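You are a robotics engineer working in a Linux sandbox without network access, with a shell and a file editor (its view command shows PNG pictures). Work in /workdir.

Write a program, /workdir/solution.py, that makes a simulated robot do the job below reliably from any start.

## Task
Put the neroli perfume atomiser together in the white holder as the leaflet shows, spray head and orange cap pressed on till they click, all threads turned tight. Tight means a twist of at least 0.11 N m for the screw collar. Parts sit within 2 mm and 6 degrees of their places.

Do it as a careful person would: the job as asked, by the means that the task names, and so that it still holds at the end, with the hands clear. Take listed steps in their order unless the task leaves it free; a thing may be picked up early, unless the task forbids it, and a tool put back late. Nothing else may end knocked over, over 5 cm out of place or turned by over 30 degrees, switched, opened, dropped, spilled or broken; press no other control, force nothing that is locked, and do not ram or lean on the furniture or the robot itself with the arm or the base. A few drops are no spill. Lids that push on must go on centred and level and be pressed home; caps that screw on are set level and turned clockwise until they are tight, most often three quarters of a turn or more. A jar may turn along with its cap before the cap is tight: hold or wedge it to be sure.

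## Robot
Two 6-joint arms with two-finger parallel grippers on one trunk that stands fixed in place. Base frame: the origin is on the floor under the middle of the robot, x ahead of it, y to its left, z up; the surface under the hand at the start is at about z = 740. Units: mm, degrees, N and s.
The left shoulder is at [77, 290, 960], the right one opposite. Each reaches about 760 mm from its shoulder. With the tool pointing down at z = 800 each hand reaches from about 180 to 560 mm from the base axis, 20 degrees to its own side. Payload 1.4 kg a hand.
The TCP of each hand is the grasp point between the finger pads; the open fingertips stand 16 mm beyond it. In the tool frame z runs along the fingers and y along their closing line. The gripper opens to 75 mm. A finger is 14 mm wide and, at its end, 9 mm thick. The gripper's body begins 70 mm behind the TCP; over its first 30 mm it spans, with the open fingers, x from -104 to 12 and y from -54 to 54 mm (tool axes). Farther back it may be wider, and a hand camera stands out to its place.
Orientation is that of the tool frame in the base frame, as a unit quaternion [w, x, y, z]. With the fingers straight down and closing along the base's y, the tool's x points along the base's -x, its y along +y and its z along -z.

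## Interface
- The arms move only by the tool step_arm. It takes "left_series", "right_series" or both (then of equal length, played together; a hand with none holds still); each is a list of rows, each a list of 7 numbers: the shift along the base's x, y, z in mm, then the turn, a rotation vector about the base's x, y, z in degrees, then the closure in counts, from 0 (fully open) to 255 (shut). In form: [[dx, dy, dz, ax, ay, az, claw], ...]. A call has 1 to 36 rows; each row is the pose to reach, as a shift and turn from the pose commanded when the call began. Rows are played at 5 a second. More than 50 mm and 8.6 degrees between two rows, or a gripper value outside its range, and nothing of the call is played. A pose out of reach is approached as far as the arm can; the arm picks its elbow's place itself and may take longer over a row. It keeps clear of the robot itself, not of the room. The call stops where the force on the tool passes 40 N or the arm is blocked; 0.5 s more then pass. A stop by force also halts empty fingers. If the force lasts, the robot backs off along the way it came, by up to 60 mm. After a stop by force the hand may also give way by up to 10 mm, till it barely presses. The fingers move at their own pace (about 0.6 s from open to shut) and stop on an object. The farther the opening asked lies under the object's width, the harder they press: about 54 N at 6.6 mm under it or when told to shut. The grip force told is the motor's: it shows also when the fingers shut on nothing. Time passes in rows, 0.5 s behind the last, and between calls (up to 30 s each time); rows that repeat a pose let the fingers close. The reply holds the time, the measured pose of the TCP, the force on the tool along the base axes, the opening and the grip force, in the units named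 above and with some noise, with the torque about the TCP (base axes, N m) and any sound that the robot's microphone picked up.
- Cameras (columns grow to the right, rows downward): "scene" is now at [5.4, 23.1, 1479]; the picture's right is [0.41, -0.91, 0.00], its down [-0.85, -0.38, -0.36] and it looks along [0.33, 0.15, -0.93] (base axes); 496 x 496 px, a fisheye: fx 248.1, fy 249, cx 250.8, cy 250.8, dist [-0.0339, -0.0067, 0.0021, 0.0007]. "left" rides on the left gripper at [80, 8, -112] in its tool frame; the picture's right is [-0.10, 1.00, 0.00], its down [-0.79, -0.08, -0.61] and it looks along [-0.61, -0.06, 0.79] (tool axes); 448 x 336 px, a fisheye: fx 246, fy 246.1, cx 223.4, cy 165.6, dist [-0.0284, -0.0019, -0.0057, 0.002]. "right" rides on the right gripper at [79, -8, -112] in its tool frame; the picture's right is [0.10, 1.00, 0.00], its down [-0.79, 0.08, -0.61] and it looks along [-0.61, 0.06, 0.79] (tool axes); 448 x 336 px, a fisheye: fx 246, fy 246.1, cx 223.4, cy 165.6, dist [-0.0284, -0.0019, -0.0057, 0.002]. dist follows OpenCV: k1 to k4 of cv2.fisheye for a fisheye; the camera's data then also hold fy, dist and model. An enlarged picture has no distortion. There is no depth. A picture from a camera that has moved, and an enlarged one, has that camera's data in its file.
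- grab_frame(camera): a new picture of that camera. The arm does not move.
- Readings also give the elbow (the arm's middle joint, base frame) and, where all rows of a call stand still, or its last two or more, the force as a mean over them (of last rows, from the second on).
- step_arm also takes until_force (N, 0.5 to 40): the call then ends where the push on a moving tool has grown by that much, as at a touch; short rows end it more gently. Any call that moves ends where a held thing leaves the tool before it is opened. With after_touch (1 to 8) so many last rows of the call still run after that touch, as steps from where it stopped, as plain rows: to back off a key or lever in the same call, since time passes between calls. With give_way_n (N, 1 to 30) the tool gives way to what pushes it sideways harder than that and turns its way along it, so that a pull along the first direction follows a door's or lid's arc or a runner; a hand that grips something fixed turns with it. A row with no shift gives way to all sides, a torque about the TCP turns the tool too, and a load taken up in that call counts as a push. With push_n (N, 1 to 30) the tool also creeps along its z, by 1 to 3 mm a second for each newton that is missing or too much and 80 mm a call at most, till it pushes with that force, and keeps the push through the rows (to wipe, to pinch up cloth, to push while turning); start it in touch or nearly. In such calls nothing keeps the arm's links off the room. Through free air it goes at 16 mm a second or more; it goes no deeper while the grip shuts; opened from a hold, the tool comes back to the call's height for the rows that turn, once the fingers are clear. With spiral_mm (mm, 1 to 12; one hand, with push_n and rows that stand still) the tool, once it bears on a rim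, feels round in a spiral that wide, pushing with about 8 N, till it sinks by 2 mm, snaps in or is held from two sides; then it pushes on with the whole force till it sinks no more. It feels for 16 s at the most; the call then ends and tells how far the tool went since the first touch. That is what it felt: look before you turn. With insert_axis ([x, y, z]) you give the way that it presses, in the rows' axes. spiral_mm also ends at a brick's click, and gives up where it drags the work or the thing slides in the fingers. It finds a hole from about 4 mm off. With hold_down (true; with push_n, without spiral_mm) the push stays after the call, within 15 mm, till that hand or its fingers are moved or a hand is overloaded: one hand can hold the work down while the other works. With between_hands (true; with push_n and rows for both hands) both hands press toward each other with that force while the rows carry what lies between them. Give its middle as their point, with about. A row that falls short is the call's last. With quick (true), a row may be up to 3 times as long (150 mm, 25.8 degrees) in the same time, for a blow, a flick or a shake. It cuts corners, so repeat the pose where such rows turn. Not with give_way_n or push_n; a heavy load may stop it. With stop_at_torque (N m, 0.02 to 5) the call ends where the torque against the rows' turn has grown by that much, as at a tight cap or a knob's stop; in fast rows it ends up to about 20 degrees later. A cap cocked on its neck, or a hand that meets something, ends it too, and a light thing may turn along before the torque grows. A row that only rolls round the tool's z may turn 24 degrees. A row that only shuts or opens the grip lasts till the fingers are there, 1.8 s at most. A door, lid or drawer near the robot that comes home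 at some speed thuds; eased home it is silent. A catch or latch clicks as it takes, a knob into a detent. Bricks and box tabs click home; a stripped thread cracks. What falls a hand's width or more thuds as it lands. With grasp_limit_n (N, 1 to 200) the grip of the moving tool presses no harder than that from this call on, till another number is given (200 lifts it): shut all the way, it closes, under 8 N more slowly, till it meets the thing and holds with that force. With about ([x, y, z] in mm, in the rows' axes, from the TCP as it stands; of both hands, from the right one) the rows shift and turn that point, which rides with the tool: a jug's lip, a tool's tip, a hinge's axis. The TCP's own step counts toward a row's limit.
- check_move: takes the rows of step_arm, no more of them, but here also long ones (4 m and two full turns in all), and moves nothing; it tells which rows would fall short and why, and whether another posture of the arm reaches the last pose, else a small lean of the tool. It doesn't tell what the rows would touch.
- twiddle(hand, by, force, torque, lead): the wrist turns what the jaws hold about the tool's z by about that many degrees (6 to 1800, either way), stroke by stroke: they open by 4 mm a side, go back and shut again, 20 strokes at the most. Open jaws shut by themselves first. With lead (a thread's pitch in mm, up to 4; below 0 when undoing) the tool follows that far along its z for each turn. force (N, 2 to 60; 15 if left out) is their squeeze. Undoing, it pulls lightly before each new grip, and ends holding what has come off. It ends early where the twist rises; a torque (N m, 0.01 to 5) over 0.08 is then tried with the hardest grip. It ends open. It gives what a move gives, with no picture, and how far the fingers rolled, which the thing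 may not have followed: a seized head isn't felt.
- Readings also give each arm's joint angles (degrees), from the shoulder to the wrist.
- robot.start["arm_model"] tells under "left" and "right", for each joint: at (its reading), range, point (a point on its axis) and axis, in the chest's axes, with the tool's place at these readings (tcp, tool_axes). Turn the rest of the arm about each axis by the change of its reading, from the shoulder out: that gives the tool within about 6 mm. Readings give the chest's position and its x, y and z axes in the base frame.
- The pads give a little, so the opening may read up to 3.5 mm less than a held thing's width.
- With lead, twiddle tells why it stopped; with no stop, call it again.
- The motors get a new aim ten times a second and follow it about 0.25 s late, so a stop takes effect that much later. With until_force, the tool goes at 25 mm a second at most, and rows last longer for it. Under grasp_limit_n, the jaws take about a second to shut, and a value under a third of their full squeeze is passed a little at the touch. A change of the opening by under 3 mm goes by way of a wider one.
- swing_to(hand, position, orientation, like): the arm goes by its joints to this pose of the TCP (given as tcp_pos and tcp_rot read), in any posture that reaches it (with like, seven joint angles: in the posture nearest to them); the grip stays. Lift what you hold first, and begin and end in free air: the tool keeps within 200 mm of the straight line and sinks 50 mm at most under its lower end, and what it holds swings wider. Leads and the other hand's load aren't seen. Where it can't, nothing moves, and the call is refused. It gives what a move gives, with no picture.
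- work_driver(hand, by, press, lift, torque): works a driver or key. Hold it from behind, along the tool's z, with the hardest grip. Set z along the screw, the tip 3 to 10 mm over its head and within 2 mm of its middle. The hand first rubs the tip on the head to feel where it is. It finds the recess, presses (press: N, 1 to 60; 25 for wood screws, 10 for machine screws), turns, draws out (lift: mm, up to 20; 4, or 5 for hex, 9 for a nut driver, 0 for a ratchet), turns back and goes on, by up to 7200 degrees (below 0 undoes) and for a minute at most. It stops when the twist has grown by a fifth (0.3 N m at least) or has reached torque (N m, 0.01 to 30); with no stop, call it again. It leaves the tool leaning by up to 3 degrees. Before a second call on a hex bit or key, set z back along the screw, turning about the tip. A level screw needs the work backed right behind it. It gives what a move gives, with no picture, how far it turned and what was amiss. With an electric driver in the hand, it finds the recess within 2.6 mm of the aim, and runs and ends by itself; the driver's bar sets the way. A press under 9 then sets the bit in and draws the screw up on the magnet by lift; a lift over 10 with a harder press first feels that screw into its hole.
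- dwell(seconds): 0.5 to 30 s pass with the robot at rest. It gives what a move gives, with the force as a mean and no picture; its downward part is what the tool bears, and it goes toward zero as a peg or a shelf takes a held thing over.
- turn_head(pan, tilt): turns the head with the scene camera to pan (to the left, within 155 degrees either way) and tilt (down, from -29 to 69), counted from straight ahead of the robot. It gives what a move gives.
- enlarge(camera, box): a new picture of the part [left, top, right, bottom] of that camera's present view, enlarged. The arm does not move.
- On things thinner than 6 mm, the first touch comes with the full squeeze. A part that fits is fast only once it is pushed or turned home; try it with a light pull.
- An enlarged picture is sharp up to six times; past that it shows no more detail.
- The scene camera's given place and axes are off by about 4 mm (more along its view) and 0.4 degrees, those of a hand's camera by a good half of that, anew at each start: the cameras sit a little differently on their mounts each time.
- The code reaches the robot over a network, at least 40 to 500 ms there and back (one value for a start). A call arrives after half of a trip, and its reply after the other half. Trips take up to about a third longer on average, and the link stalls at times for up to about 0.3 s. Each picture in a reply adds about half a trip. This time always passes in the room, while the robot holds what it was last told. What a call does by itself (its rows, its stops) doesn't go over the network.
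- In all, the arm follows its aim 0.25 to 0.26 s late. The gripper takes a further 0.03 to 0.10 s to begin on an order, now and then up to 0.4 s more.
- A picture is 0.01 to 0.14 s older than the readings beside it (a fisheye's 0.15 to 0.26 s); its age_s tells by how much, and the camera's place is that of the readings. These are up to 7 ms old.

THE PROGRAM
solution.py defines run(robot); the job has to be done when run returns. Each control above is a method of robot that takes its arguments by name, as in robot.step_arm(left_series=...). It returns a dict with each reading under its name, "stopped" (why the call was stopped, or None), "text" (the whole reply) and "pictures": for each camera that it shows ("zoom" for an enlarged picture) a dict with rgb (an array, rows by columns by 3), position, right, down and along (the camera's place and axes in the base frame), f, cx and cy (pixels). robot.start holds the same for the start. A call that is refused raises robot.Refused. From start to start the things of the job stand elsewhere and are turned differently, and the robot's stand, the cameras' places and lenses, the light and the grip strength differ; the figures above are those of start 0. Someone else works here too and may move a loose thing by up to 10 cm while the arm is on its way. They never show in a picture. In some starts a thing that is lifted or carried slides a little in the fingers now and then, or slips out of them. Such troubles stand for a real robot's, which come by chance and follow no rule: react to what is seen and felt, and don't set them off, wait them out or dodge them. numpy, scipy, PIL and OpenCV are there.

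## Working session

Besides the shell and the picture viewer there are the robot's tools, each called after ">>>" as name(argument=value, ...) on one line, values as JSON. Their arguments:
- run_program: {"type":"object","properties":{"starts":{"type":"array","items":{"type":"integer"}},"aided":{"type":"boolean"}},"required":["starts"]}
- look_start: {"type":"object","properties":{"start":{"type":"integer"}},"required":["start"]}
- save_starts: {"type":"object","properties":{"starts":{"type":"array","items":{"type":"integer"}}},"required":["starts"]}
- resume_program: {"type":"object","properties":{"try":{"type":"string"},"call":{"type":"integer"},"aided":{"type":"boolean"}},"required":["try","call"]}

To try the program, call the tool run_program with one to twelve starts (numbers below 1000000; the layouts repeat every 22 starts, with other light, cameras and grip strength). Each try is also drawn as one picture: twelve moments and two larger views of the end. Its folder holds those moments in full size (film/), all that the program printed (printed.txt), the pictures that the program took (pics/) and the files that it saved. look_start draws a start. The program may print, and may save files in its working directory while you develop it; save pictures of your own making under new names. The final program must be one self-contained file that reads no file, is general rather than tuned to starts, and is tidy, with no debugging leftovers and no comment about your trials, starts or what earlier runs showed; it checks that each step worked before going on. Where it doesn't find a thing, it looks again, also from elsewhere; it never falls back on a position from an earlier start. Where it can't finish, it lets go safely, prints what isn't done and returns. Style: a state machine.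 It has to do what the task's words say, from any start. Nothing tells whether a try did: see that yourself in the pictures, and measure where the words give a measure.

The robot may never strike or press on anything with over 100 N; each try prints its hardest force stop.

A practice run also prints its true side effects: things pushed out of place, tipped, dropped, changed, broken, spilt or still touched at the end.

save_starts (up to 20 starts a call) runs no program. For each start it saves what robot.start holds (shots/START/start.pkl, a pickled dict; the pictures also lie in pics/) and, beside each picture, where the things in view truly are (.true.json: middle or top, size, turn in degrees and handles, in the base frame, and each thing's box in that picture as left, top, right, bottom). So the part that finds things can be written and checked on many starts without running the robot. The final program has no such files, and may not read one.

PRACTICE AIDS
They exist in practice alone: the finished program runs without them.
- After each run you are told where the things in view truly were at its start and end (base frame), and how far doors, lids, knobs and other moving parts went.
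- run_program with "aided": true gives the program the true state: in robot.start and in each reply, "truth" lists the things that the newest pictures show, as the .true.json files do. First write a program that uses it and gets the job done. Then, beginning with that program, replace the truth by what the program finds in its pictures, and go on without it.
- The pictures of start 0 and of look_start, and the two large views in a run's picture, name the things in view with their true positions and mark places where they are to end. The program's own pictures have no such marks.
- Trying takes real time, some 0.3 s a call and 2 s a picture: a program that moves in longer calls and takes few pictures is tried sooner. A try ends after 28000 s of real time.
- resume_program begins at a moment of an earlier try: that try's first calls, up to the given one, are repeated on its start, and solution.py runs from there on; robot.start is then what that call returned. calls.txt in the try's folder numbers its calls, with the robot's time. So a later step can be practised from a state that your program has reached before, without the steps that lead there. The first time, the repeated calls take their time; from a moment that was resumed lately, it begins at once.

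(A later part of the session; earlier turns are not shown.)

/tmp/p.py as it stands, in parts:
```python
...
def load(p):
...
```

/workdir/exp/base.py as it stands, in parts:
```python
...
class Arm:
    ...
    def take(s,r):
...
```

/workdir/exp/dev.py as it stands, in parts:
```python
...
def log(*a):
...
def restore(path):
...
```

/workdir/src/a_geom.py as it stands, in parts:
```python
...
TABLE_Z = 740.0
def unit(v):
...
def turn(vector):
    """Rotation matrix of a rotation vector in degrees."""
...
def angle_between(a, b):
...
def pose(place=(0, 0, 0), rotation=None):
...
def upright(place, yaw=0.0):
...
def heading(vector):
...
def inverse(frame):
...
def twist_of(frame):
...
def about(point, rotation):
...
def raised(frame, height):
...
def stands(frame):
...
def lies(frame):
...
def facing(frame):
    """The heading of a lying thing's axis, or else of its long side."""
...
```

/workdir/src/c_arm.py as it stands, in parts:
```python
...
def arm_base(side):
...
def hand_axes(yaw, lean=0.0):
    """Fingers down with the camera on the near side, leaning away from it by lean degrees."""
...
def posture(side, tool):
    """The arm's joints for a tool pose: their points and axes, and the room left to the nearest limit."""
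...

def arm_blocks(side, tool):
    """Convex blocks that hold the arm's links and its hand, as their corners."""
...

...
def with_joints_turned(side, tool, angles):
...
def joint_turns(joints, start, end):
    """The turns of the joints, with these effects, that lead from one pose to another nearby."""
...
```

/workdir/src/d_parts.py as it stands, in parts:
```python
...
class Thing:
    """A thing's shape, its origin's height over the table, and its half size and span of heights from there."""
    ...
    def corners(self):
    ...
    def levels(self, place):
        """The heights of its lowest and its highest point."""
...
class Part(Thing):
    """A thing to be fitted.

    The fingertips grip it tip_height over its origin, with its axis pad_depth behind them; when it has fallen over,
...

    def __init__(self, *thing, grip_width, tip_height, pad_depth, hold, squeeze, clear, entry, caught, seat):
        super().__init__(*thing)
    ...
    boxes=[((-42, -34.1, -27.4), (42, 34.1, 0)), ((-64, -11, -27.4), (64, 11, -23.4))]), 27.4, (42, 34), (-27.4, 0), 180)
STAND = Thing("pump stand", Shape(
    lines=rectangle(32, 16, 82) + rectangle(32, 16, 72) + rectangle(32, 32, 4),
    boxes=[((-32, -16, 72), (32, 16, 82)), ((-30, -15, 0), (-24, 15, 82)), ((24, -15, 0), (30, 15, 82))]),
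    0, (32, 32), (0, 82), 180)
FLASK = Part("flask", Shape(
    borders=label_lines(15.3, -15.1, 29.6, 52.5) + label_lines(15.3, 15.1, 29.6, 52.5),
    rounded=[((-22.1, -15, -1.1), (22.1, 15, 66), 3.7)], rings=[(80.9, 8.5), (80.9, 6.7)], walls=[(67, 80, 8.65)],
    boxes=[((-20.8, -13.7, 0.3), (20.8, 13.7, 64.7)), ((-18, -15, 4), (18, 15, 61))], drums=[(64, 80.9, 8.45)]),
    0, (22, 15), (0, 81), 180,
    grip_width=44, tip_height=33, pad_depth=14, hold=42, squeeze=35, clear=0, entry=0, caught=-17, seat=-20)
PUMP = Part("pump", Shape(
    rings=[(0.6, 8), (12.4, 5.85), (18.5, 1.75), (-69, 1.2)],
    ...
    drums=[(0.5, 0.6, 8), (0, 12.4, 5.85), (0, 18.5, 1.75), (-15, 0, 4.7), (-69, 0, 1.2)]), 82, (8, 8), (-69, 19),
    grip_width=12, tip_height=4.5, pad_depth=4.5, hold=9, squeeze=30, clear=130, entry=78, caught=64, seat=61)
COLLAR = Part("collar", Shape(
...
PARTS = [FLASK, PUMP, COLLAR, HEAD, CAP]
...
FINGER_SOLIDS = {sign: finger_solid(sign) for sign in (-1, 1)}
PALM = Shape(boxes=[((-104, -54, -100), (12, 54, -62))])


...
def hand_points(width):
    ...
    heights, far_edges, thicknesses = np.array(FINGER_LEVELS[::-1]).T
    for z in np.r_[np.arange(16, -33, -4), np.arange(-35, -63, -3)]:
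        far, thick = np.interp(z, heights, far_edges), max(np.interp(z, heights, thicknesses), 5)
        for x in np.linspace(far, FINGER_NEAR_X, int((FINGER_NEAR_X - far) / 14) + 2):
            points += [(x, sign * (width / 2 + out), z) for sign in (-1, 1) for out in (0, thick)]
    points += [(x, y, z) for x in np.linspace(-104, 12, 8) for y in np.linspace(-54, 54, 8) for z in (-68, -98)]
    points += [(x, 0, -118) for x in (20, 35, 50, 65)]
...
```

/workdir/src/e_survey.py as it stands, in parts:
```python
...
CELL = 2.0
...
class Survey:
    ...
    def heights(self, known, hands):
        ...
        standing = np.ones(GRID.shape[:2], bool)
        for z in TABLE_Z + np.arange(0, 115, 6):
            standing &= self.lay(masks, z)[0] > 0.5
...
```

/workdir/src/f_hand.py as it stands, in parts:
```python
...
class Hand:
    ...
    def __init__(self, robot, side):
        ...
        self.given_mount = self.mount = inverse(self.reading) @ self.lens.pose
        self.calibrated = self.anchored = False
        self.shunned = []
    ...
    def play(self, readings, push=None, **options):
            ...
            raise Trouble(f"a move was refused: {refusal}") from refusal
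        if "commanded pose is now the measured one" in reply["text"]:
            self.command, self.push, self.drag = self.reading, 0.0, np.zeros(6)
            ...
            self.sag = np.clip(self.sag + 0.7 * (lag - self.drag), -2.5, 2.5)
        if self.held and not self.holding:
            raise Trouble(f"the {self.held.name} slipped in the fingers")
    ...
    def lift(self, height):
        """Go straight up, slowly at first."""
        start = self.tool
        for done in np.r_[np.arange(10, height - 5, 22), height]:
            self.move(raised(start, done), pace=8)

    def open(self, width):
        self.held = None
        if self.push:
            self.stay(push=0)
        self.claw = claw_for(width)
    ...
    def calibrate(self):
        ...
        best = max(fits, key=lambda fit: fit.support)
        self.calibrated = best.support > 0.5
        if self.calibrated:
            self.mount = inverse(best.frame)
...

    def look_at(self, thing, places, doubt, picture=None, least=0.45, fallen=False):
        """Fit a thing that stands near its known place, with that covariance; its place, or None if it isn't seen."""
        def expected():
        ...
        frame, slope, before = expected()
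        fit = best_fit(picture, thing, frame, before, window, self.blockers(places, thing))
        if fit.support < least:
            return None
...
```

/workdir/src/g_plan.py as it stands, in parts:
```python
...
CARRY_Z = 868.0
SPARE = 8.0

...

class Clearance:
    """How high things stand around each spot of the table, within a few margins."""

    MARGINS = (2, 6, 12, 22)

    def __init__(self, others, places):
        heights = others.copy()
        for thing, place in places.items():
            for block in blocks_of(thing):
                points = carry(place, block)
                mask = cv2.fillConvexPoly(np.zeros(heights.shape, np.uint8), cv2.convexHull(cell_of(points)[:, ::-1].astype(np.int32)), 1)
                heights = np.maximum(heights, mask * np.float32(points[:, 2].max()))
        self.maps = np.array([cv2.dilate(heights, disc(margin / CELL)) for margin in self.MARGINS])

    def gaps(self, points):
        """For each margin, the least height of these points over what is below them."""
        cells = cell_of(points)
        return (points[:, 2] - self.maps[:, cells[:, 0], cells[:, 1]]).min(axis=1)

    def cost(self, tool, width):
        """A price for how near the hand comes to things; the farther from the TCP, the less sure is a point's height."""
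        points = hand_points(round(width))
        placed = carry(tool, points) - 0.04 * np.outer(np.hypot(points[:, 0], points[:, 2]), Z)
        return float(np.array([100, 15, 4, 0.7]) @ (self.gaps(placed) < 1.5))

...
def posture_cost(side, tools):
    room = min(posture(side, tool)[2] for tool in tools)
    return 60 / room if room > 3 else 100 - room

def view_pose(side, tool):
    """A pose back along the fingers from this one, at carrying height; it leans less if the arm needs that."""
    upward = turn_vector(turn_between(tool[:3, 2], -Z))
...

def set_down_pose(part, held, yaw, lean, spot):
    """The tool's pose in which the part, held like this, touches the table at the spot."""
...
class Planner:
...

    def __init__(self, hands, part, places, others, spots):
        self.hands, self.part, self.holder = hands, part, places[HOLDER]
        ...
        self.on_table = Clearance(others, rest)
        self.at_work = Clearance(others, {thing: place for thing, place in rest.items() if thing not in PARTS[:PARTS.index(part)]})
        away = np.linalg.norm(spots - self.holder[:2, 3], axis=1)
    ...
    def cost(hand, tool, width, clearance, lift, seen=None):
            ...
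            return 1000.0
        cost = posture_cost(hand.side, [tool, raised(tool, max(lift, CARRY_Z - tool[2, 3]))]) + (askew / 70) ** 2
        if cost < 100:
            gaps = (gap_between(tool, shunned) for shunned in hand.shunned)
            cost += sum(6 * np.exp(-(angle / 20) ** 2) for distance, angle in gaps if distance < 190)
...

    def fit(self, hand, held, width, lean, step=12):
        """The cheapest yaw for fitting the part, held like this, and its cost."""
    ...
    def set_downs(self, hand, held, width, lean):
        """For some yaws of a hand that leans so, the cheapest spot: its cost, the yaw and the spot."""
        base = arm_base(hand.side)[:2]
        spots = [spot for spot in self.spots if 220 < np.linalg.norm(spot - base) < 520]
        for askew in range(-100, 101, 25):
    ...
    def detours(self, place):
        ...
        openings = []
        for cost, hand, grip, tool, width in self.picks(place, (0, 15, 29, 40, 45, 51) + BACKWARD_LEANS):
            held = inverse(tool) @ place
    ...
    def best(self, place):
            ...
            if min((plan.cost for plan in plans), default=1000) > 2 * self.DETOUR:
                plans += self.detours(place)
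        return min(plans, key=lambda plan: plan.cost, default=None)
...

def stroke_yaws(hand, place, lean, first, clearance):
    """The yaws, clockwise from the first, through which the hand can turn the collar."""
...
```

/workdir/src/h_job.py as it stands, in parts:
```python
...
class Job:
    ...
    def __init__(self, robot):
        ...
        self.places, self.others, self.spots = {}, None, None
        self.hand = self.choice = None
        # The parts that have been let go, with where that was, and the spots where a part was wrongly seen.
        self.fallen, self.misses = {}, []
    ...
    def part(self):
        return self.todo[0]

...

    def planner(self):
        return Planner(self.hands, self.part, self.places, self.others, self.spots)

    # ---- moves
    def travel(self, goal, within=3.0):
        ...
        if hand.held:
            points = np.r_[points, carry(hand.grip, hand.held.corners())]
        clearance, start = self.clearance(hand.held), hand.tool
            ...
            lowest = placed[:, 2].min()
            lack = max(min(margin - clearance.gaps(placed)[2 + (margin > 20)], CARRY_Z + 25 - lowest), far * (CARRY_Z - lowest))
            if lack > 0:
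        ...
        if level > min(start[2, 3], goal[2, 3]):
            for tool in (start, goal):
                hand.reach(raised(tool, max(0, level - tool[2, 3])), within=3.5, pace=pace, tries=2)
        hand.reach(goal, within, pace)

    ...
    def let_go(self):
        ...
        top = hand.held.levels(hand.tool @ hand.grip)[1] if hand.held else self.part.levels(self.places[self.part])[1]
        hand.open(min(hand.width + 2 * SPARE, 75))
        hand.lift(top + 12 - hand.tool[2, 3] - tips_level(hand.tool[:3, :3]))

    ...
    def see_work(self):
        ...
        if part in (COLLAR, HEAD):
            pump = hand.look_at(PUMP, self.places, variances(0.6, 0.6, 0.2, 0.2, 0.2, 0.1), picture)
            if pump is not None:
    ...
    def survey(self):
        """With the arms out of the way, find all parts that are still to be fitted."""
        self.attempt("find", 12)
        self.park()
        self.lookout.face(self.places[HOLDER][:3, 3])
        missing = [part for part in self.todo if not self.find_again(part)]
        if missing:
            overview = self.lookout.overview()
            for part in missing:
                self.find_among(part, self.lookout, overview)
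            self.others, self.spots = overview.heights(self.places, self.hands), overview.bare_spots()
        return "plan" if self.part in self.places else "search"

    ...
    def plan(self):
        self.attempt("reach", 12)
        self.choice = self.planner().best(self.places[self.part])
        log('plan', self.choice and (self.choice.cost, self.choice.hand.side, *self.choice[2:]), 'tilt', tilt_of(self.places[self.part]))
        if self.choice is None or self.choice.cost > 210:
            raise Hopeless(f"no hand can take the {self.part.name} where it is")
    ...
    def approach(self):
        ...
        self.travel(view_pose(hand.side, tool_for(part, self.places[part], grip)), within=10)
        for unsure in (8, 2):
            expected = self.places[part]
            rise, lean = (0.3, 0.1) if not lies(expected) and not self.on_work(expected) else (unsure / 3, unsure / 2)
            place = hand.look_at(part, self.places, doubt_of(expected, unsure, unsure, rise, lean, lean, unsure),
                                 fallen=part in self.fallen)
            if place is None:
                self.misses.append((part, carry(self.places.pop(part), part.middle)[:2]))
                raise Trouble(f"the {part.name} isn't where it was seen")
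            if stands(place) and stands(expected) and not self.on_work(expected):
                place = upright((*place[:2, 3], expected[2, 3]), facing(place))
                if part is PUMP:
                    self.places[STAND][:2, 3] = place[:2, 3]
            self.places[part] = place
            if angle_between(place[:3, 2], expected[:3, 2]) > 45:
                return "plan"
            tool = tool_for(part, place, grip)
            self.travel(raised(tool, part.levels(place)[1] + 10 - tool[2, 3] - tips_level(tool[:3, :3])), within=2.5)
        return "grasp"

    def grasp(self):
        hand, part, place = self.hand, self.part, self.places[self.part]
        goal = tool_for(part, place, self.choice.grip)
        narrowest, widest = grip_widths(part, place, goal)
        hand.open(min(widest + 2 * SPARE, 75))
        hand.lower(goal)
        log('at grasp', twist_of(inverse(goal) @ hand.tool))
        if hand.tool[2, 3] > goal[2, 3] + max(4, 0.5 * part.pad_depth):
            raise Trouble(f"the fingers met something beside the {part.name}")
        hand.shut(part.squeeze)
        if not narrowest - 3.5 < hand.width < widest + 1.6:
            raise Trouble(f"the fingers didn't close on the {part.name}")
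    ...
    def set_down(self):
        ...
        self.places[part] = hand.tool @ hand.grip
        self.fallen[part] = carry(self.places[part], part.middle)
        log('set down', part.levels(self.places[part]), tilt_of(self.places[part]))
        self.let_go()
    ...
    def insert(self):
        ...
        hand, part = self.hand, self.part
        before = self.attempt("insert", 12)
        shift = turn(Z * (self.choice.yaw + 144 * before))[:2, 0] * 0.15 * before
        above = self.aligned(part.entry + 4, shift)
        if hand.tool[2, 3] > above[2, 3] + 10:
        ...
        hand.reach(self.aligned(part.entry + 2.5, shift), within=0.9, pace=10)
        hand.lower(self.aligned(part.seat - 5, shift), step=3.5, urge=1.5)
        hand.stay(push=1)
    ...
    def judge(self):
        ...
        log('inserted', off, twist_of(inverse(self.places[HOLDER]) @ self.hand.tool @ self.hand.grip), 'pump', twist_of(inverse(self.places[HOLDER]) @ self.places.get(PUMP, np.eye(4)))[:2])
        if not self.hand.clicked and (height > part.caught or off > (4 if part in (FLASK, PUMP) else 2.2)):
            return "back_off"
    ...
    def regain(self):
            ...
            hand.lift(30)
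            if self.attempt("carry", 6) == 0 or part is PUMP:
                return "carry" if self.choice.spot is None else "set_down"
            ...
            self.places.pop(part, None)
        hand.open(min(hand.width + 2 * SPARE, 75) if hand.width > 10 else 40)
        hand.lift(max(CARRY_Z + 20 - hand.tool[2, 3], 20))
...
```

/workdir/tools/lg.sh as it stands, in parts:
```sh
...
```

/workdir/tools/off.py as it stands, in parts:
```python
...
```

```bash
cd /workdir && cat > tools/tr.py <<'E'
# tr.py run name... : changes of true poses over a run
import sys,pickle,glob
d=glob.glob('/workdir/runs/'+sys.argv[1])[0]; f=open(d+'/rec.pkl','rb'); last={}
while True:
    try: r=pickle.load(f)
    except EOFError: break
    for t in r['r'].get('truth',[]) or []:
        if any(k in t['name'] for k in sys.argv[2:]):
            v=(*t['centre'],t['yaw'],t['tilt']); o=last.get(t['name'])
            if o is None or max(abs(a-b) for a,b in zip(v,o))>1.5: print(r['n'],r['tag'],t['name'],v); last[t['name']]=v
E
tools/py tools/tr.py 016_start2 "pump holder"; tools/py tools/tr.py 016_start14 overcap | head -4; tools/py tools/tr.py 016_start17 sign "pump holder"; tools/py tools/tr.py 016_start19 sign "pump holder" leaflet; tools/lg.sh 016_start14 250 268 | cut -c1-150; tools/lg.sh 016_start2 325 362 | grep -v " fit " | cut -c1-150
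```

```text
0 None pump holder (604.0, -110.0, 781.0, -77.0, 0)
182 regain pump holder (602.0, -111.0, 781.0, -76.0, 0)
269 grasp pump holder (600.0, -112.0, 781.0, -75.0, 0)
302 grasp pump holder (599.0, -112.0, 781.0, -73.0, 0)
332 grasp pump holder (597.0, -113.0, 781.0, -72.0, 0)
333 grasp pump holder (595.0, -114.0, 781.0, -70.0, 0)
0 None perfume overcap (551.0, -290.0, 761.0, 103.0, 0)
263 grasp perfume overcap (551.0, -290.0, 762.0, 103.0, 3)
264 grasp perfume overcap (544.0, -292.0, 765.0, 103.0, 19)
265 grasp perfume overcap (540.0, -289.0, 755.0, 103.0, 90)
21 plan pump holder (541.0, 171.0, 781.0, -69.0, 0)
21 plan cream header sign (630.0, 290.0, 795.0, -90.0, 0)
21 plan slotted sign holder (630.0, 290.0, 749.0, -90.0, 0)
432 approach cream header sign (637.0, 290.0, 795.0, -90.0, 8)
432 approach slotted sign holder (630.0, 290.0, 750.0, -90.0, 2)
433 approach cream header sign (638.0, 290.0, 796.0, -90.0, 10)
436 regain cream header sign (635.0, 290.0, 795.0, -90.0, 7)
436 regain slotted sign holder (630.0, 290.0, 749.0, -90.0, 0)
462 approach slotted sign holder (631.0, 290.0, 750.0, -90.0, 2)
462 approach cream header sign (637.0, 290.0, 795.0, -90.0, 9)
466 regain cream header sign (635.0, 290.0, 795.0, -90.0, 6)
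466 regain slotted sign holder (630.0, 290.0, 749.0, -90.0, 0)
513 approach slotted sign holder (631.0, 290.0, 750.0, -90.0, 2)
513 approach cream header sign (638.0, 290.0, 795.0, -90.0, 9)
517 regain cream header sign (635.0, 290.0, 795.0, -90.0, 7)
517 regain slotted sign holder (630.0, 290.0, 749.0, -90.0, 0)
687 approach pump holder (544.0, 174.0, 781.0, -70.0, 0)
688 approach pump holder (551.0, 180.0, 781.0, -73.0, 0)
689 approach pump holder (557.0, 183.0, 781.0, -75.0, 0)
782 approach slotted sign holder (623.0, 296.0, 763.0, -106.0, 95)
782 approach cream header sign (667.0, 283.0, 753.0, -106.0, 103)
782 approach pump holder (545.0, 180.0, 781.0, -68.0, 0)
783 approach pump holder (539.0, 180.0, 781.0, -62.0, 0)
0 None pump holder (592.0, -372.0, 781.0, -152.0, 0)
22 plan cream header sign (757.0, -205.0, 795.0, -135.0, 0)
22 plan slotted sign holder (757.0, -205.0, 749.0, -135.0, 0)
22 plan leaflet (810.0, -455.0, 873.0, -133.0, 0)
252 approach cream header sign (755.0, -203.0, 795.0, -135.0, 3)
252 approach leaflet (1159.0, -169.0, 873.0, -135.0, 0)
253 approach cream header sign (758.0, -205.0, 795.0, -135.0, 1)
253 approach leaflet (810.0, -455.0, 873.0, -133.0, 0)
253 approach leaflet (1159.0, -169.0, 873.0, -135.0, 0)
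254 approach leaflet (810.0, -455.0, 873.0, -133.0, 0)
254 approach leaflet (1159.0, -169.0, 873.0, -135.0, 0)
255 approach cream header sign (759.0, -206.0, 795.0, -135.0, 3)
255 approach leaflet (810.0, -455.0, 873.0, -133.0, 0)
255 approach leaflet (1159.0, -169.0, 873.0, -135.0, 0)
256 approach leaflet (810.0, -455.0, 873.0, -133.0, 0)
256 approach leaflet (1159.0, -169.0, 873.0, -135.0, 0)
257 approach cream header sign (750.0, -197.0, 796.0, -135.0, 12)
257 approach slotted sign holder (756.0, -204.0, 751.0, -135.0, 5)
257 approach leaflet (810.0, -455.0, 873.0, -133.0, 0)
259 regain cream header sign (754.0, -196.0, 795.0, -135.0, 9)
259 regain slotted sign holder (758.0, -201.0, 749.0, -135.0, 0)
260 regain cream header sign (756.0, -195.0, 795.0, -136.0, 6)
260 regain slotted sign holder (759.0, -199.0, 749.0, -136.0, 0)
262 regain pump holder (587.0, -374.0, 781.0, -150.0, 0)
264 regain pump holder (583.0, -376.0, 781.0, -147.0, 0)
 250 fit spray head s=0.67 n=127 d=[-0.2 0.8 -0.1 -0. 0. 0.] sig=[8.2 8.1 1.4 0.4 0.3 8.] f=1151 dist=274
 251 r 3x[-1.2 1.5 -70.9 -0.1 0.1 0. 0.] -> [497.7 -317.2 818.1] F[0. 1.1 -0.4] T[0.03, 0.05, 0.05] w75.1 g0.1
 252 r 2x[-0.8 -2.2 -39.2 -0.1 0.1 -0.2 0.] -> [497.1 -317.7 786.5] F[-2.7 -0.1 6.3] T[0.07, -0.4, 0.02] w74.6 g0.0
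 253 r 1x[0.5 -0.6 -4.5 -0.3 -0.1 -0.1 0.] -> [497.2 -317.7 786.7] F[-2.7 -0.2 4.9] T[0.08, -0.31, 0.05] w75.0 g0.0
 254 r 1x[0.4 -1. -4.6 -0.1 -0.1 -0.1 0.] -> [497.2 -318.5 786.1] F[-2.9 0. 5.7] T[0.09, -0.29, 0.04] w74.7 g0.0
 255 r 1x[0.4 0.1 -4.2 -0.1 -0.1 -0. 0.] -> [497.6 -317.6 785.6] F[-2.5 -0.2 8.4] T[0.1, -0.4, 0.0] w74.7 g0.0
 256 fit spray head s=0.98 n=28 d=[-0.7 0.4 -0.2 0. 0. 0.] sig=[2.4 2.4 1.4 0.3 0.3 2.] f=1303 dist=178
 257 r 1x[2.9 -0.3 30.4 0.1 -0.3 0.1 0.] -> [496. -317.5 790.6] F[-1.6 0.1 -0.4] T[0.04, -0.02, -0.01] w75.1 g0.0
 258 r 1x[1.3 -0.1 12. -0.1 -0.4 0.2 0.] -> [498.6 -319.2 801.8] F[-0.7 0.6 -0.9] T[-0.01, -0.01, -0.03] w75.1 g0.0
 259 r 1x[-3.4 1.2 -29.8 0.2 0.3 -0. 0.] -> [500.4 -318.6 797.1] F[-2.3 -1.4 8.6] T[0.2, -0.26, -0.08] w74.6 g0.1
 260 r 1x[-2.4 0.7 -12. -0.5 0.5 0. 0.] -> [500.1 -318.4 796.] F[-4.6 -1.8 9.9] T[0.28, -0.36, 0.02] w74.7 g0.2
 261 r 1x[-5.3 0.4 -10.8 -0.2 1.2 0. 0.] -> [499.9 -318.6 795.4] F[-2.7 -2.4 15.8] T[0.36, -0.57, -0.04] w74.8 g0.0
 262 r 1x[-3.2 0.3 -2.7 -0.4 0.6 0.1 0.] -> [499.6 -318.7 794.9] F[-3. -1.9 15.4] T[0.32, -0.5, 0.01] w74.6 g0.0
== 262 grasp spray head t=752
 263 r 3x[0. 0. 0. 0. 0. 0. 153.] -> [513.6 -306.2 794.7] F[-0.6 0.5 14.1] T[0.21, -0.3, -0.05] w29.8 g0.6
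 264 r 6x[1. -2.7 9.4 -0.4 0.1 -0. 153.] {uf: 12} -> [502.9 -311.8 794.1] F[-3. -0.6 8.5] T[0.1, -0.17, 0.03] w29.6 g0.1
 265 r 3x[0.2 -0. -0.1 -0. -0. 0. 153.] {uf: 12} -> [488.4 -319.7 761.1] F[0.1 -0.4 1.] T[0.03, 0.01, 0.01] w29.9 g0.0
 266 r 3x[-0.1 0.5 -27.8 0.2 -0.4 -0. 153.] {uf: 12} -> [488.8 -318.5 755.4] F[-1.9 -0.7 9.8] T[0.08, -0.17, -0.01] w29.7 g0.0
at grasp [5.5 -6.5 4.3 2.3 0.5 -0.2]
 267 r 3x[0. 0. 0. 0. 0. 0. 255.] {'grasp_limit_n': 40} -> [494. -315. 754.8] F[-1.7 0. 8.3] T[0.05, -0.09, -0.01] w13.1 g36.1
 268 fit spray head s=0.00 n=0 d=[0. 0. 0. 0. 0. 0.] sig=[1.9 2.1 3. 3.1 2.8 1.2] f=1339 dist=153
 325 r 1x[-0.5 3.3 2.3 0.1 -0.2 0.2 0.] -> [686.4 -39.5 807.7] F[-4.7 -2.8 0.] T[0.01, -0.02, 0.02] w75.0 g0.1
 326 r 1x[-1.6 -3.6 -2.6 0. 0. -0.2 0.] -> [682.9 -42.8 800.4] F[5. 2.2 -1.] T[-0.04, 0.01, 0.02] w75.0 g0.0
 327 r 1x[-1.1 0.2 -21.5 -0.2 0.3 0.2 0.] -> [685.1 -41.1 790.8] F[1.5 0.1 -0.3] T[-0.02, 0.03, 0.01] w75.0 g0.0
== 327 grasp collar t=807
 328 r 3x[0. 0. 0. 0. 0. 0. 122.4] -> [683.4 -42.1 783.4] F[0.9 0.3 -0.1] T[0.02, 0.0, 0.01] w39.3 g0.0
 329 r 2x[1. 0.6 -9.4 -0. -0.2 0. 122.4] {uf: 12} -> [685.4 -41. 777.] F[-2.3 -1.7 0.4] T[-0.04, -0.03, -0.02] w39.3 g0.0
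 330 r 2x[-1.7 -0.6 -9.2 -0.2 0.3 -0. 122.4] {uf: 12} -> [687.7 -39. 775.4] F[2.9 1.7 -1.1] T[-0.04, 0.05, -0.06] w39.3 g0.1
 331 r 2x[0.2 -0.3 -0.6 -0.1 0.1 -0. 122.4] {uf: 12} -> [687. -40.5 773.5] F[-1.7 -1.2 0.5] T[0.01, 0.08, -0.05] w39.3 g0.1
 332 r 2x[0.3 0.5 -0.3 0. -0.1 0. 122.4] {uf: 12} -> [686.6 -40.3 772.5] F[0. 0.1 0.5] T[-0.02, 0.06, -0.02] w39.3 g0.2
 333 r 2x[-0.1 0.2 0. 0. -0. -0. 122.4] {uf: 12} -> [684. -41.2 766.9] F[-3.1 -0.5 0.4] T[-0.01, 0.01, 0.03] w39.3 g0.0
at grasp [0.9 0.4 0.8 -0.2 -0.3 0.2]
 334 r 3x[0. 0. 0. 0. 0. 0. 255.] {'grasp_limit_n': 28} -> [684.6 -41.5 767.8] F[-2. -1. 0.3] T[-0.01, 0.02, 0.03] w22.3 g24.6
 336 r 3x[2.2 0.3 19.4 0.4 -0.5 -0.1 255.] -> [682.9 -42.4 776.4] F[1.6 1. -0.3] T[0.0, 0.0, -0.04] w22.3 g24.9
== 336 set_down collar t=825
 337 r 6x[-0.9 -1.3 72.5 -0.1 0.1 0. 255.] -> [684. -44.9 848.7] F[4.5 1.9 -0.2] T[0.01, 0.02, 0.01] w22.3 g24.9
 338 r 19x[-236.8 24.8 -2.3 -0.9 -0.3 35.4 255.] -> [449. -19.8 851.4] F[1. 0.5 -0.5] T[-0.04, 0.02, -0.02] w22.1 g25.9
 339 r 5x[-1.2 -0.1 -63. -0.7 0.3 0.1 255.] -> [447.7 -18.1 793.8] F[-0.3 -1.6 1.4] T[-0.02, 0.06, 0.01] w22.1 g25.4
 341 r 2x[1. -1.2 -3.3 0.1 0. -0.1 255.] {uf: 12} -> [448.5 -20.6 791.7] F[1.3 0.9 -0.3] T[-0.01, 0.06, 0.02] w22.1 g25.0
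 342 r 2x[1.6 2.8 -0.1 0.4 -0.3 0. 255.] {uf: 12} -> [449.9 -18.2 790.8] F[-0.2 -0.7 1.4] T[-0.03, 0.0, -0.03] w22.1 g25.6
 343 r 2x[-0.5 -0.2 -1.4 -0.1 0.1 0. 255.] {uf: 12} -> [449.4 -17.4 789.5] F[0.4 -0.4 -0.5] T[-0.02, 0.01, -0.03] w22.1 g25.0
 344 r 2x[0.3 -0.8 -1.5 -0. 0.1 -0.1 255.] {uf: 12} -> [449.3 -18.3 787.6] F[0.5 0.5 1.] T[0.0, 0.0, 0.02] w22.1 g25.7
 345 r 2x[0.1 0.1 -1.8 0. -0.1 -0. 255.] {uf: 12} -> [448.9 -17.3 785.5] F[0.8 -0.5 0.2] T[0.0, -0.02, 0.03] w22.1 g25.4
 346 r 2x[0.1 -0.9 -2.5 -0.1 0.1 -0.1 255.] {uf: 12} -> [448.6 -19.2 782.] F[-0.3 -0.6 0.1] T[0.0, -0.01, -0.02] w22.1 g25.6
 347 r 2x[0.6 1. -2.5 0.2 -0.3 0.1 255.] {uf: 12} -> [448.6 -17.5 779.8] F[-0.2 0. 0.1] T[-0.04, -0.01, 0.01] w22.1 g25.3
 348 r 2x[0.3 -0.4 -2.2 -0. -0. -0.1 255.] {uf: 12} -> [449.5 -19.1 777.5] F[-1.9 -1. 0.6] T[0.01, -0.01, 0.04] w22.1 g25.1
 349 r 2x[-1.2 0.6 -2.8 -0.1 0.1 0.1 255.] {uf: 12} -> [448.5 -18. 775.2] F[-0.4 -0.4 0.5] T[-0.01, 0.01, -0.02] w22.1 g25.7
 350 r 2x[0.3 -0.1 -2.2 0. -0. -0.1 255.] {uf: 12} -> [448.7 -18.1 772.7] F[-0.1 -0.7 0.1] T[0.01, 0.01, 0.02] w22.1 g25.3
 351 r 2x[0.2 -0.3 -2.5 -0. -0. -0. 255.] {uf: 12} -> [449. -19.4 769.9] F[0.4 0.6 0.6] T[-0.05, 0.01, -0.04] w22.1 g26.1
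 352 r 2x[-0.6 0.7 -2.8 -0. 0. 0.1 255.] {uf: 12} -> [448.6 -18. 767.8] F[0.6 0.2 0.5] T[0.01, 0.0, 0.02] w22.1 g25.7
 353 r 2x[0.5 -0.5 -2.1 -0. -0. -0. 255.] {uf: 12} -> [450.1 -17.5 767.3] F[-0.6 0.7 0.] T[-0.01, 0.03, 0.02] w22.1 g25.2
 354 r 2x[-0.4 -0.2 -0.9 -0. 0.1 -0. 255.] {uf: 12} -> [450.2 -16.4 766.9] F[-0.4 -1.1 0.4] T[-0.02, 0.0, 0.0] w22.1 g25.1
set down (739.67, 755.29) 0.45
 355 r 3x[0. 0. 0. 0. 0. 0. 125.5] -> [450. -17. 766.3] F[-1. 0. 0.6] T[-0.01, -0.03, -0.01] w37.9 g0.0
 356 r 2x[1.1 1.3 16.3 0.3 -0.5 0.1 125.5] -> [450.6 -16.5 778.6] F[-0.1 0.7 -0.4] T[0.03, -0.01, 0.01] w37.9 g0.1
 357 r 2x[0.7 0.2 13.1 0. -0. -0.1 125.5] -> [450. -17.1 788.3] F[-0.8 0.5 -0.7] T[0.06, -0.01, -0.01] w37.9 g0.1
== 357 survey collar t=871
 358 r 4x[-0.4 -1.3 103.8 -0. -0.1 0. 125.5] -> [449.5 -18.2 891.1] F[-0.4 -0.1 -0.9] T[0.03, -0.05, 0.0] w37.9 g0.1
 359 r 24x[-234. -428.2 114.6 2.9 50.1 -71.4 125.5] -> [215.4 -444.7 1008.4] F[-0.5 1.8 -0.7] T[-0.03, -0.02, 0.06] w37.9 g0.1
 360 r 2x[-32.1 -0.7 11. 2.9 2.4 -6.6 125.5] -> [182.5 -446.5 1019.9] F[0.4 -0.7 -0.6] T[0.01, 0.0, -0.03] w37.9 g0.0
 362 locate collar at [461.4 -17.8] -> (array([462.2, -16.9]), 0) 0.79 ([458.0, -19.0, 748.0], -132.0, 0)
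 362 locate collar at [461.4 -17.8] -> (array([462.1, -19.]), 160) 0.51 ([458.0, -19.0, 748.0], -132.0, 0)
```

```bash
cd /workdir && for p in pump flask spray orange; do echo $p; for d in runs/01[456]_start*; do tools/lg.sh $(basename $d) | awk -v q=$p '/^== /{p=$4} /^inserted/ && p==q{printf "%s/%s ", $2,$5}'; echo -n "| "; done; echo; done; cat > /tmp/f.py <<'E'
import pickle,glob,numpy as np
F=[]
for d in glob.glob('/workdir/runs/016_start*'):
    f=open(d+'/rec.pkl','rb')
    while True:
        try: r=pickle.load(f)
        except EOFError: break
        if r['name']=='step_arm' and r['tag'] in('approach','carry','survey','plan','finish') and d[-2:] not in('14','17','19'):
            h='left' if 'left_series' in r['kw'] else 'right'
            F.append([r['tag']=='carry',*r['r'][h+'_contact_force']])
F=np.array(F); print(len(F)); 
for k in(0,1): print(np.percentile(F[F[:,0]==k,1:],[0,1,50,99,100],axis=0))
E
tools/py /tmp/f.py
```

```text
pump
[-1.9/1.5 | | [1.2/0.3 | [-0.5/1.1 | | [2.3/0.2 | [2.3/-0.5 | [0.6/-0.3 | 3.07/60. | 3.18/60.8 | 2.21/59.5 | 0.36/62.8 | 2.27/60.1 | 3.10/59.1 | | 2.35/59.8 | 1.71/59.5 | | 3.62/58.7 | 1.45/60.5 | 2.71/60.8 | 3.55/59.1 | 3.35/61.7 | 2.18/60.9 | 2.22/62. | 1.21/61.2 | 2.89/59.9 | 1.72/61.7 | 
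flask
[-0.7/-0.7 | | [0.4/-0.4 | [-0./-0.4 | | [0.4/-0.5 | [0.2/-0.2 | [-0.1/-0.3 | 1.99/-19.4 | 1.35/-20.1 | 0.95/-19.7 | 1.67/-19.3 | 1.08/-20. | 0.37/-18.8 | | 0.76/-20.1 | 0.78/-19.7 | | 1.06/-19.9 | 1.86/-19.7 | 0.17/-16. 0.84/-19.1 | 1.31/-20.2 | 1.69/-19.4 | 2.03/-19.5 | 1.16/-19.9 | 0.86/-19.9 | 0.86/-20. | 1.94/-19.5 | 
spray
| | [-0.6/0.1 | [8.2/2.7 [0.3/-0.1 | | [-0.3/0.5 | [0.1/-0. | | 0.01/79.8 | 0.41/78.8 | 1.29/80. | 1.67/80.2 | 1.44/79.4 | | | 0.80/78.6 | 0.34/78.6 | | 1.13/79.4 | 0.26/80.2 1.62/81.9 1.39/79.9 | 0.15/79.5 | 0.11/78.5 | | 0.34/80. | | 0.38/79.7 | 0.53/79.6 | 0.26/79. | 
orange
| | | [4./0.2 [4.4/0.3 [2.4/0.2 [0.3/-0.2 | | [1.4/-0.5 | [1.2/0.1 | | 1.04/58.1 | 1.85/65.8 1.00/53.7 | | 2.12/66.6 2.21/66.9 1.12/54. | 1.46/53.3 | | | | 1.57/52.9 | | 3.95/65.8 3.74/66.2 3.51/65.8 3.88/65.9 4.05/65.1 3.37/66.2 3.23/66.6 1.65/66.2 1.22/66.2 0.84/66.3 1.22/52.7 | 0.82/53.5 | 0.97/63.8 1.41/53.6 | 1.71/52.8 | | 1.54/53.5 | | 1.95/53.7 | 0.74/53.2 | 0.67/53.4 | 
509
[[-4.8   -3.2   -2.3  ]
 [-4.4   -2.616 -1.516]
 [-0.1   -0.1   -0.1  ]
 [ 4.208  2.432  3.716]
 [ 5.     3.6    6.3  ]]
[[-4.1   -3.4   -2.7  ]
 [-3.47  -1.955 -2.655]
 [-0.1   -0.1   -0.3  ]
 [ 3.18   1.355  1.2  ]
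 [ 3.7    1.4    1.4  ]]
```

```bash
cd /workdir && cp -r src tools/src_016 && grep -n "PALM\|calibrated" src/*.py; cat > /tmp/e.py <<'E'
from ed import *
edit('src/d_parts.py',
('''STAND = Thing("pump stand", Shape(''','''STAND = Part("pump stand", Shape('''),
('''    0, (32, 32), (0, 82), 180)''','''    0, (32, 16), (0, 82), 180, grip_width=32, tip_height=70, pad_depth=7, hold=70, squeeze=25)'''),
('''    """A thing to be fitted.
''','''    """A thing that the hands take.
'''),
('''squeeze, clear, entry, caught, seat):''','''squeeze, clear=0, entry=0, caught=0, seat=0):'''),
('caught=-17','caught=-15'),('caught=64','caught=65'),
('''PALM = Shape(boxes=[((-104, -54, -100), (12, 54, -62))])
''',''),
('''np.arange(-35, -63, -3)]''','''np.arange(-35, -63, -3), -72]'''),
('''thicknesses), 5)''','''thicknesses), 8)'''),
('''for y in np.linspace(-54, 54, 8) for z in (-68, -98)]''','''for y in np.linspace(-43, 43, 7) for z in (-70, -85, -100)]'''),
)
edit('src/c_arm.py',
('''def arm_blocks(side, tool):''','''def eased(side, tool, then=lambda tool: tool):
    """The pose that follows from this one, tipped to or from the arm's base and drawn in as far as the arm needs."""
    out = unit((tool[:3, 3] - arm_base(side)) * (1, 1, 0))
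    options = []
    for tip, pull in sorted(itertools.product(range(-36, 37, 6), range(0, 121, 12)), key=lambda pair: np.hypot(2 * pair[0], pair[1])):
        tipped = about(tool[:3, 3], turn(np.cross(out, Z) * tip)) @ tool
        if not tip or angle_between(tipped[:3, 2], -Z) < 50:
            options.append(pose(-pull * out) @ then(tipped))
            if posture(side, options[-1])[2] > 10:
                break
    return max(options, key=lambda option: posture(side, option)[2])


def way_up(side, tool, height):
    """Two poses that lead up from this one: straight as far as the arm reaches, and then eased to the full height."""
    straight = itertools.takewhile(lambda rise: posture(side, raised(tool, rise))[2] > 4, np.linspace(0, height, 9))
    rise = max(straight, default=0)
    return [raised(tool, rise), raised(tool, rise) if rise == height else eased(side, raised(tool, height))]


def arm_blocks(side, tool):'''))
edit('src/e_survey.py',
('''np.arange(0, 115, 6)''','''np.arange(0, 170, 6)'''))
edit('src/f_hand.py',
('''        self.calibrated = self.anchored = False''','''        self.anchored = False'''),
('''        self.calibrated = best.support > 0.5
        if self.calibrated:''','''        if best.support > 0.5:'''))
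between('src/f_hand.py','''        if "commanded pose is now''','''        if self.held and not self.holding''','''        pressing = push is None and self.force[2] > 4 and (self.reading - last)[2, 3] > 2
        halted = reply["stopped"] or "out of reach" in reply["text"]
        astray = push is None and not halted and gap_between(self.reading, last)[0] > 30
        if "commanded pose is now the measured one" in reply["text"]:
            self.command, self.push, self.drag = self.reading, 0.0, np.zeros(6)
        elif halted or (astray and not pressing):
            self.command, self.push, self.drag = with_joints_turned(self.side, self.reading, self.sag), 0.0, np.zeros(6)
        elif push is None and not pressing:
            lag = self.drag + joint_turns(joints, self.reading, last)
            self.drag = np.clip(lag, -self.FRICTION, self.FRICTION)
            sag = self.sag + 0.7 * (lag - self.drag)
            self.sag = np.clip(sag, -2, 2)
            self.command = with_joints_turned(self.side, self.command, self.sag - sag)
        if pressing or astray:
            raise Trouble(f"the {self.side} hand met something on its way")
''')
between('src/f_hand.py','''        start = self.tool
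        for done in''','''    def open(self''','''        start = self.tool
        for _ in range(int(height / 20) + 5):
            done = self.tool[2, 3] - start[2, 3]
            if done > height - 2:
                break
            self.move(way_up(self.side, start, min(height, done + (10 if done < 5 else 24)))[1], pace=8)

''')
edit('src/f_hand.py',
('''picture=None, least=0.45, fallen=False):
        """Fit a thing that stands near its known place, with that covariance; its place, or None if it isn't seen."""''',
'''picture=None, least=0.45, enough=0, fallen=False):
        """Fit a thing that stands near its known place, with that covariance; its place, or None if it isn't seen.

        If not enough points of its edges can be in view, the known place stands.
        """'''),
('''        fit = best_fit(picture, thing, frame, before, window, self.blockers(places, thing))
''','''        blockers = self.blockers(places, thing)
        if len(visible_edges(picture, thing.shape, frame, blockers)[0]) < enough:
            return places[thing]
        fit = best_fit(picture, thing, frame, before, window, blockers)
'''))
E
tools/py /tmp/e.py; cat tools/ed.py; grep -n "def lift" -A12 src/f_hand.py
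```

```text
src/d_parts.py:97:PALM = Shape(boxes=[((-104, -54, -100), (12, 54, -62))])
src/f_hand.py:59:        self.calibrated = self.anchored = False
src/f_hand.py:236:        self.calibrated = best.support > 0.5
src/f_hand.py:237:        if self.calibrated:
def edit(p,*pairs):
    p='/workdir/'+p; s=open(p).read()
    for a,b in pairs:
        assert s.count(a)==1,(p,s.count(a),a)
        s=s.replace(a,b)
    open(p,'w').write(s)
def between(p,a,b,new):
    p='/workdir/'+p; s=open(p).read(); assert s.count(a)==1,(p,s.count(a),a); i=s.index(a); j=s.index(b,i) if b else len(s); open(p,'w').write(s[:i]+new+s[j:])
184:    def lift(self, height):
185-        """Go straight up, slowly at first."""
186-        start = self.tool
187-        for _ in range(int(height / 20) + 5):
188-            done = self.tool[2, 3] - start[2, 3]
189-            if done > height - 2:
190-                break
191-            self.move(way_up(self.side, start, min(height, done + (10 if done < 5 else 24)))[1], pace=8)
192-
193-    def open(self, width):
194-        self.held = None
195-        if self.push:
196-            self.stay(push=0)
```

```bash
cd /workdir && cat > /tmp/e.py <<'E'
from ed import *
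edit('src/g_plan.py',('SPARE = 8.0','SPARE = 7.0'))
between('src/g_plan.py','''class Clearance:''','''    def gaps(self''','''class Clearance:
    """How high things stand at each spot of the table: for sure, and then perhaps within a few margins.

    The head sees the other things from one side only, so that they seem longer along its line of sight than they are.
    """

    MARGINS = (2, 6, 12, 22)
    ALONG_SIGHT = cell_of([GRID + reach * unit(GRID) for reach in (-18, 0, 18)])

    def __init__(self, others, places):
        known = np.zeros_like(others)
        for thing, place in places.items():
            for block in blocks_of(thing):
                points = carry(place, block)
                outline = cv2.convexHull(cell_of(points)[:, ::-1].astype(np.int32))
                known = np.maximum(known, cv2.fillConvexPoly(np.zeros_like(known), outline, float(points[:, 2].max())))
        sure = np.maximum(others[self.ALONG_SIGHT[..., 0], self.ALONG_SIGHT[..., 1]].min(axis=0), np.minimum(others, TABLE_Z + 24))
        self.maps = np.array([np.maximum(known, sure)]
                             + [cv2.dilate(np.maximum(known, others), disc(margin / CELL)) for margin in self.MARGINS])

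''')
edit('src/g_plan.py',
('"""For each margin, the least height','"""For each map, the least height'),
('np.array([100, 15, 4, 0.7])','np.array([100, 22, 12, 4, 0.7])'),
('''    def __init__(self, hands, part, places, others, spots):''','''    def __init__(self, hands, part, places, fitted, others, spots):'''),
('if thing not in PARTS[:PARTS.index(part)]})','if thing not in fitted})'),
('''        cost = posture_cost(hand.side, [tool, raised(tool, max(lift, CARRY_Z - tool[2, 3]))]) + (askew / 70) ** 2
        if cost < 100:
''','''        cost = posture_cost(hand.side, [tool, raised(tool, lift)]) + (askew / 70) ** 2
        if cost < 100:
            cost += min(posture_cost(hand.side, [raised(tool, max(lift, CARRY_Z - tool[2, 3]))]), 8) / 2
'''),
('''    return 60 / room if room > 3 else 100 - room''','''    return 50 / room if room > 3 else 150 - room'''),
('''    def fit(self, hand, held''','''    def easiest(self, place):
        return min(self.picks(place, LEANS, 6), key=lambda option: option[0])

    def fit(self, hand, held'''),
('''self.picks(place, (0, 15, 29, 40, 45, 51) + BACKWARD_LEANS):''','''self.picks(place, LEANS + BACKWARD_LEANS, 6):'''),
('''                plans += self.detours(place)''','''                plans += [*self.direct(place, step=4), *self.detours(place)]'''),
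)
between('src/g_plan.py','''    """A pose back along the fingers''','''def set_down_pose''','''    """A pose back along the fingers from this one, at carrying height."""
    return eased(side, tool, lambda view: view @ pose(Z * max(CARRY_Z + 20 - view[2, 3], 40) / view[2, 2]))


''')
between('src/g_plan.py','''        base = arm_base(hand.side)
        yaw = heading(target''','''def stroke_yaws''','''        yaw = heading(target - arm_base(hand.side)) + askew
        return eased(hand.side, pose(np.r_[target[:2], CARRY_Z + 60] - turn(Z * yaw) @ (120, 0, 0), hand_axes(yaw, 15)))


''')
edit('src/h_job.py',
('''        self.hand = self.choice = None
''','''        self.hand = self.choice = self.in_the_way = self.stand_home = None
'''),
('''        return self.todo[0]''','''        return self.in_the_way or self.todo[0]'''),
('''    def planner(self):
        return Planner(self.hands, self.part, self.places, self.others, self.spots)
''','''    def planner(self, part=None, places=None):
        return Planner(self.hands, part or self.part, places or self.places, self.fitted, self.others, self.spots)

    def clearing_plan(self):
        """A plan that shifts the empty stand a little, if that makes the present part much easier to take."""
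        stand, place, mover = self.places[STAND], self.places[self.part], self.planner(STAND)
        limit = self.planner().easiest(place)[0] - 10
        cost, hand, grip, tool, width = mover.easiest(stand)
        foot = np.array(list(itertools.product(range(-32, 33, 8), range(-32, 33, 8), [3])))
        plans = []
        for angle in range(0, 360, 30) if cost < limit else ():
            spot = self.stand_home + turn(Z * angle) @ (32, 0, 0)
            shift = pose(spot - stand[:3, 3])
            if mover.on_table.gaps(carry(shift @ stand, foot))[2] > 0:
                after = self.planner(places={**self.places, STAND: shift @ stand}).easiest(place)[0]
                plans.append(Plan(after + max(cost, mover.cost(hand, shift @ tool, width, mover.on_table, 70)) / 2,
                                  hand, grip, facing(stand) + grip.yaw, grip.lean, spot))
        return min((plan for plan in plans if plan.cost < limit), key=lambda plan: plan.cost, default=None)
'''),
('carry(hand.grip, hand.held.corners())]','carry(hand.grip, np.concatenate(blocks_of(hand.held)))]'),
('[2 + (margin > 20)]','[3 + (margin > 20)]'),
('''            for tool in (start, goal):
                hand.reach(raised(tool, max(0, level - tool[2, 3])), within=3.5, pace=pace, tries=2)
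''','''            up, down = (way_up(hand.side, tool, max(0, level - tool[2, 3])) for tool in (start, goal))
            for tool in up + down[::-1]:
                if max(gap_between(tool, hand.tool)) > 6:
                    hand.reach(tool, within=3.5, pace=pace, tries=2)
'''),
('variances(0.6, 0.6, 0.2, 0.2, 0.2, 0.1), picture)','variances(0.6, 0.6, 0.2, 0.2, 0.2, 0.1), picture, enough=80)'),
('''        self.attempt("find", 12)
        self.park()''','''        self.in_the_way = None
        self.attempt("find", 16)
        self.park()'''),
('''        if missing:
            overview = self.lookout.overview()
            for part in missing:
                self.find_among(part, self.lookout, overview)
            self.others, self.spots = overview.heights(self.places, self.hands), overview.bare_spots()
''','''        if PUMP in self.fitted and self.find_again(STAND) and self.stand_home is None:
            self.stand_home = self.places[STAND][:3, 3].copy()
        overview = self.lookout.overview()
        for part in missing:
            self.find_among(part, self.lookout, overview)
        self.others, self.spots = overview.heights(self.places, self.hands), overview.bare_spots()
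'''),
('''        self.attempt("reach", 12)
''','''        before = self.attempt("reach", 16)
'''),
('''        if self.choice is None or self.choice.cost > 210:''','''        if self.choice and self.choice.cost > 20 and before < 4 and STAND in self.places and self.stand_home is not None:
            clearing = self.clearing_plan()
            log('clearing', clearing and (clearing.cost, clearing.hand.side, *clearing[2:]))
            if clearing:
                self.choice, self.in_the_way = clearing, STAND
        if self.choice is None or self.choice.cost > 260:'''),
)
between('src/h_job.py','''        for unsure in (8, 2):''','''        if hand.tool[2, 3] > goal[2, 3] + max''','''        for unsure in (8, 2):
            expected = self.places[part]
            rise, lean = (0.3, 0.1) if not lies(expected) and not self.on_work(expected) else (unsure / 3, unsure / 2)
            place = hand.look_at(part, self.places, doubt_of(expected, unsure, unsure, rise, lean, lean, unsure),
                                 enough=40 * (unsure < 8), fallen=part in self.fallen)
            if place is None:
                self.misses.append((part, carry(self.places.pop(part), part.middle)[:2]))
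                raise Trouble(f"the {part.name} isn't where it was seen")
            if stands(place) and stands(expected) and not self.on_work(expected):
                place = upright((*place[:2, 3], expected[2, 3]), facing(place))
                if part is PUMP:
                    self.places[STAND][:2, 3] = place[:2, 3]
            self.places[part] = place
            if angle_between(place[:3, 2], expected[:3, 2]) > 45:
                return "plan"
            tool = tool_for(part, place, grip)
            hover = raised(tool, part.levels(place)[1] + 10 - tool[2, 3] - tips_level(tool[:3, :3]))
            if unsure == 8:
                hand.open(grip_widths(part, place, tool)[1] + 2 * SPARE)
                self.travel(hover, within=2.5)
        hand.reach(hover, within=2.5)
        return "grasp"

    def grasp(self):
        hand, part, place = self.hand, self.part, self.places[self.part]
        goal = tool_for(part, place, self.choice.grip)
        narrowest, widest = grip_widths(part, place, goal)
        hand.lower(goal)
        log('at grasp', twist_of(inverse(goal) @ hand.tool))
''')
edit('src/h_job.py',
('''        self.fallen[part] = carry(self.places[part], part.middle)
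''','''        if part is not STAND:
            self.fallen[part] = carry(self.places[part], part.middle)
'''),
('''        before = self.attempt("insert", 12)
        shift = turn(Z * (self.choice.yaw + 144 * before))[:2, 0] * 0.15 * before
''','''        before = self.attempt("insert", 26)
        if before % 9 == 8 and part is not PUMP:
            return "put_aside"
        shift = turn(Z * (self.choice.yaw + 144 * before))[:2, 0] * 0.2 * (before % 9)
'''),
('self.aligned(part.seat - 5, shift)','self.aligned(part.seat - 0.5, shift)'),
('''off > (4 if part in (FLASK, PUMP) else 2.2)):''','''off > (4 if part is FLASK else 1.8) + 0.2 * self.attempts[part, "insert"]):'''),
('== 0 or part is PUMP:','== 0 or part in (PUMP, STAND):'),
('hand.open(min(hand.width + 2 * SPARE, 75))\n        hand.lift(top','hand.open(hand.width + 2 * SPARE)\n        hand.lift(top'),
('hand.open(min(hand.width + 2 * SPARE, 75) if hand.width > 10 else 40)','hand.open(hand.width + 2 * SPARE if hand.held or hand.grip_force > 2 else hand.width)'),
)
E
tools/py /tmp/e.py; cat > /tmp/q.py <<'E'
import off,hm,sys,time
g=off.build(); globals().update({k:v for k,v in g.items() if k!='__name__'})
ims=[]
for ck,box in(('016_start17/ck_422_plan.pk',(420,720,80,420)),('016_start19/ck_244_plan.pk',(520,820,-480,-140)),('016_start2/ck_166_plan.pk',(480,780,-220,120))):
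    j=restore('/workdir/runs/'+ck); j.in_the_way=None; j.stand_home=j.places[STAND][:3,3].copy()
    t0=time.time(); c=j.planner().best(j.places[j.part]); print(ck,c.cost,c.hand.side,c[2:],time.time()-t0)
    t=[tool_for(j.part,j.places[j.part],c.grip)]
    t0=time.time(); c=j.clearing_plan(); print('  clearing',c and (c.cost,c.hand.side,c[2:]),time.time()-t0)
    if c:
        j.places[STAND][:3,3]=c.spot; c=j.planner().best(j.places[j.part]); print('  then',c.cost,c.hand.side,c[2:]); t=[tool_for(j.part,j.places[j.part],c.grip)]
    ims.append(hm.hmap(g,j,box,t))
cv2.imwrite('/tmp/a.png',np.hstack(ims))
E
tools/py /tmp/q.py
```

```text
016_start17/ck_422_plan.pk 42.04612570944333 left (Grip(yaw=340, lean=29, shallow=False), 332, np.float64(29.0), None) 21.101445198059082
  clearing (np.float64(6.5244429372020765), 'left', (Grip(yaw=270, lean=35, shallow=False), np.float64(381.4195942913304), 35, array([549.3, 146.8, 740. ]))) 20.785460948944092
  then 17.91531404006269 left (Grip(yaw=12, lean=45, shallow=False), np.float64(-37.8749836510982), np.float64(45.0), array([420.,  20.]))
016_start19/ck_244_plan.pk 18.83493939094889 right (Grip(yaw=0, lean=51, shallow=False), np.float64(15.255118703057777), np.float64(50.0), array([ 500., -180.])) 18.501177549362183
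  clearing None 1.7587637901306152
016_start2/ck_166_plan.pk 158.79228858426924 right (Grip(yaw=12, lean=51, shallow=False), np.float64(34.99202019855867), np.float64(50.0), array([460., -20.])) 21.583476543426514
  clearing (np.float64(22.050298291540543), 'right', (Grip(yaw=270, lean=40, shallow=False), np.float64(373.3923831219778), 40, array([ 610.1, -143.2,  740. ]))) 13.604367733001709
  then 31.302654747150534 right (Grip(yaw=0, lean=51, shallow=False), np.float64(34.99202019855867), np.float64(50.0), array([460., -20.]))
```

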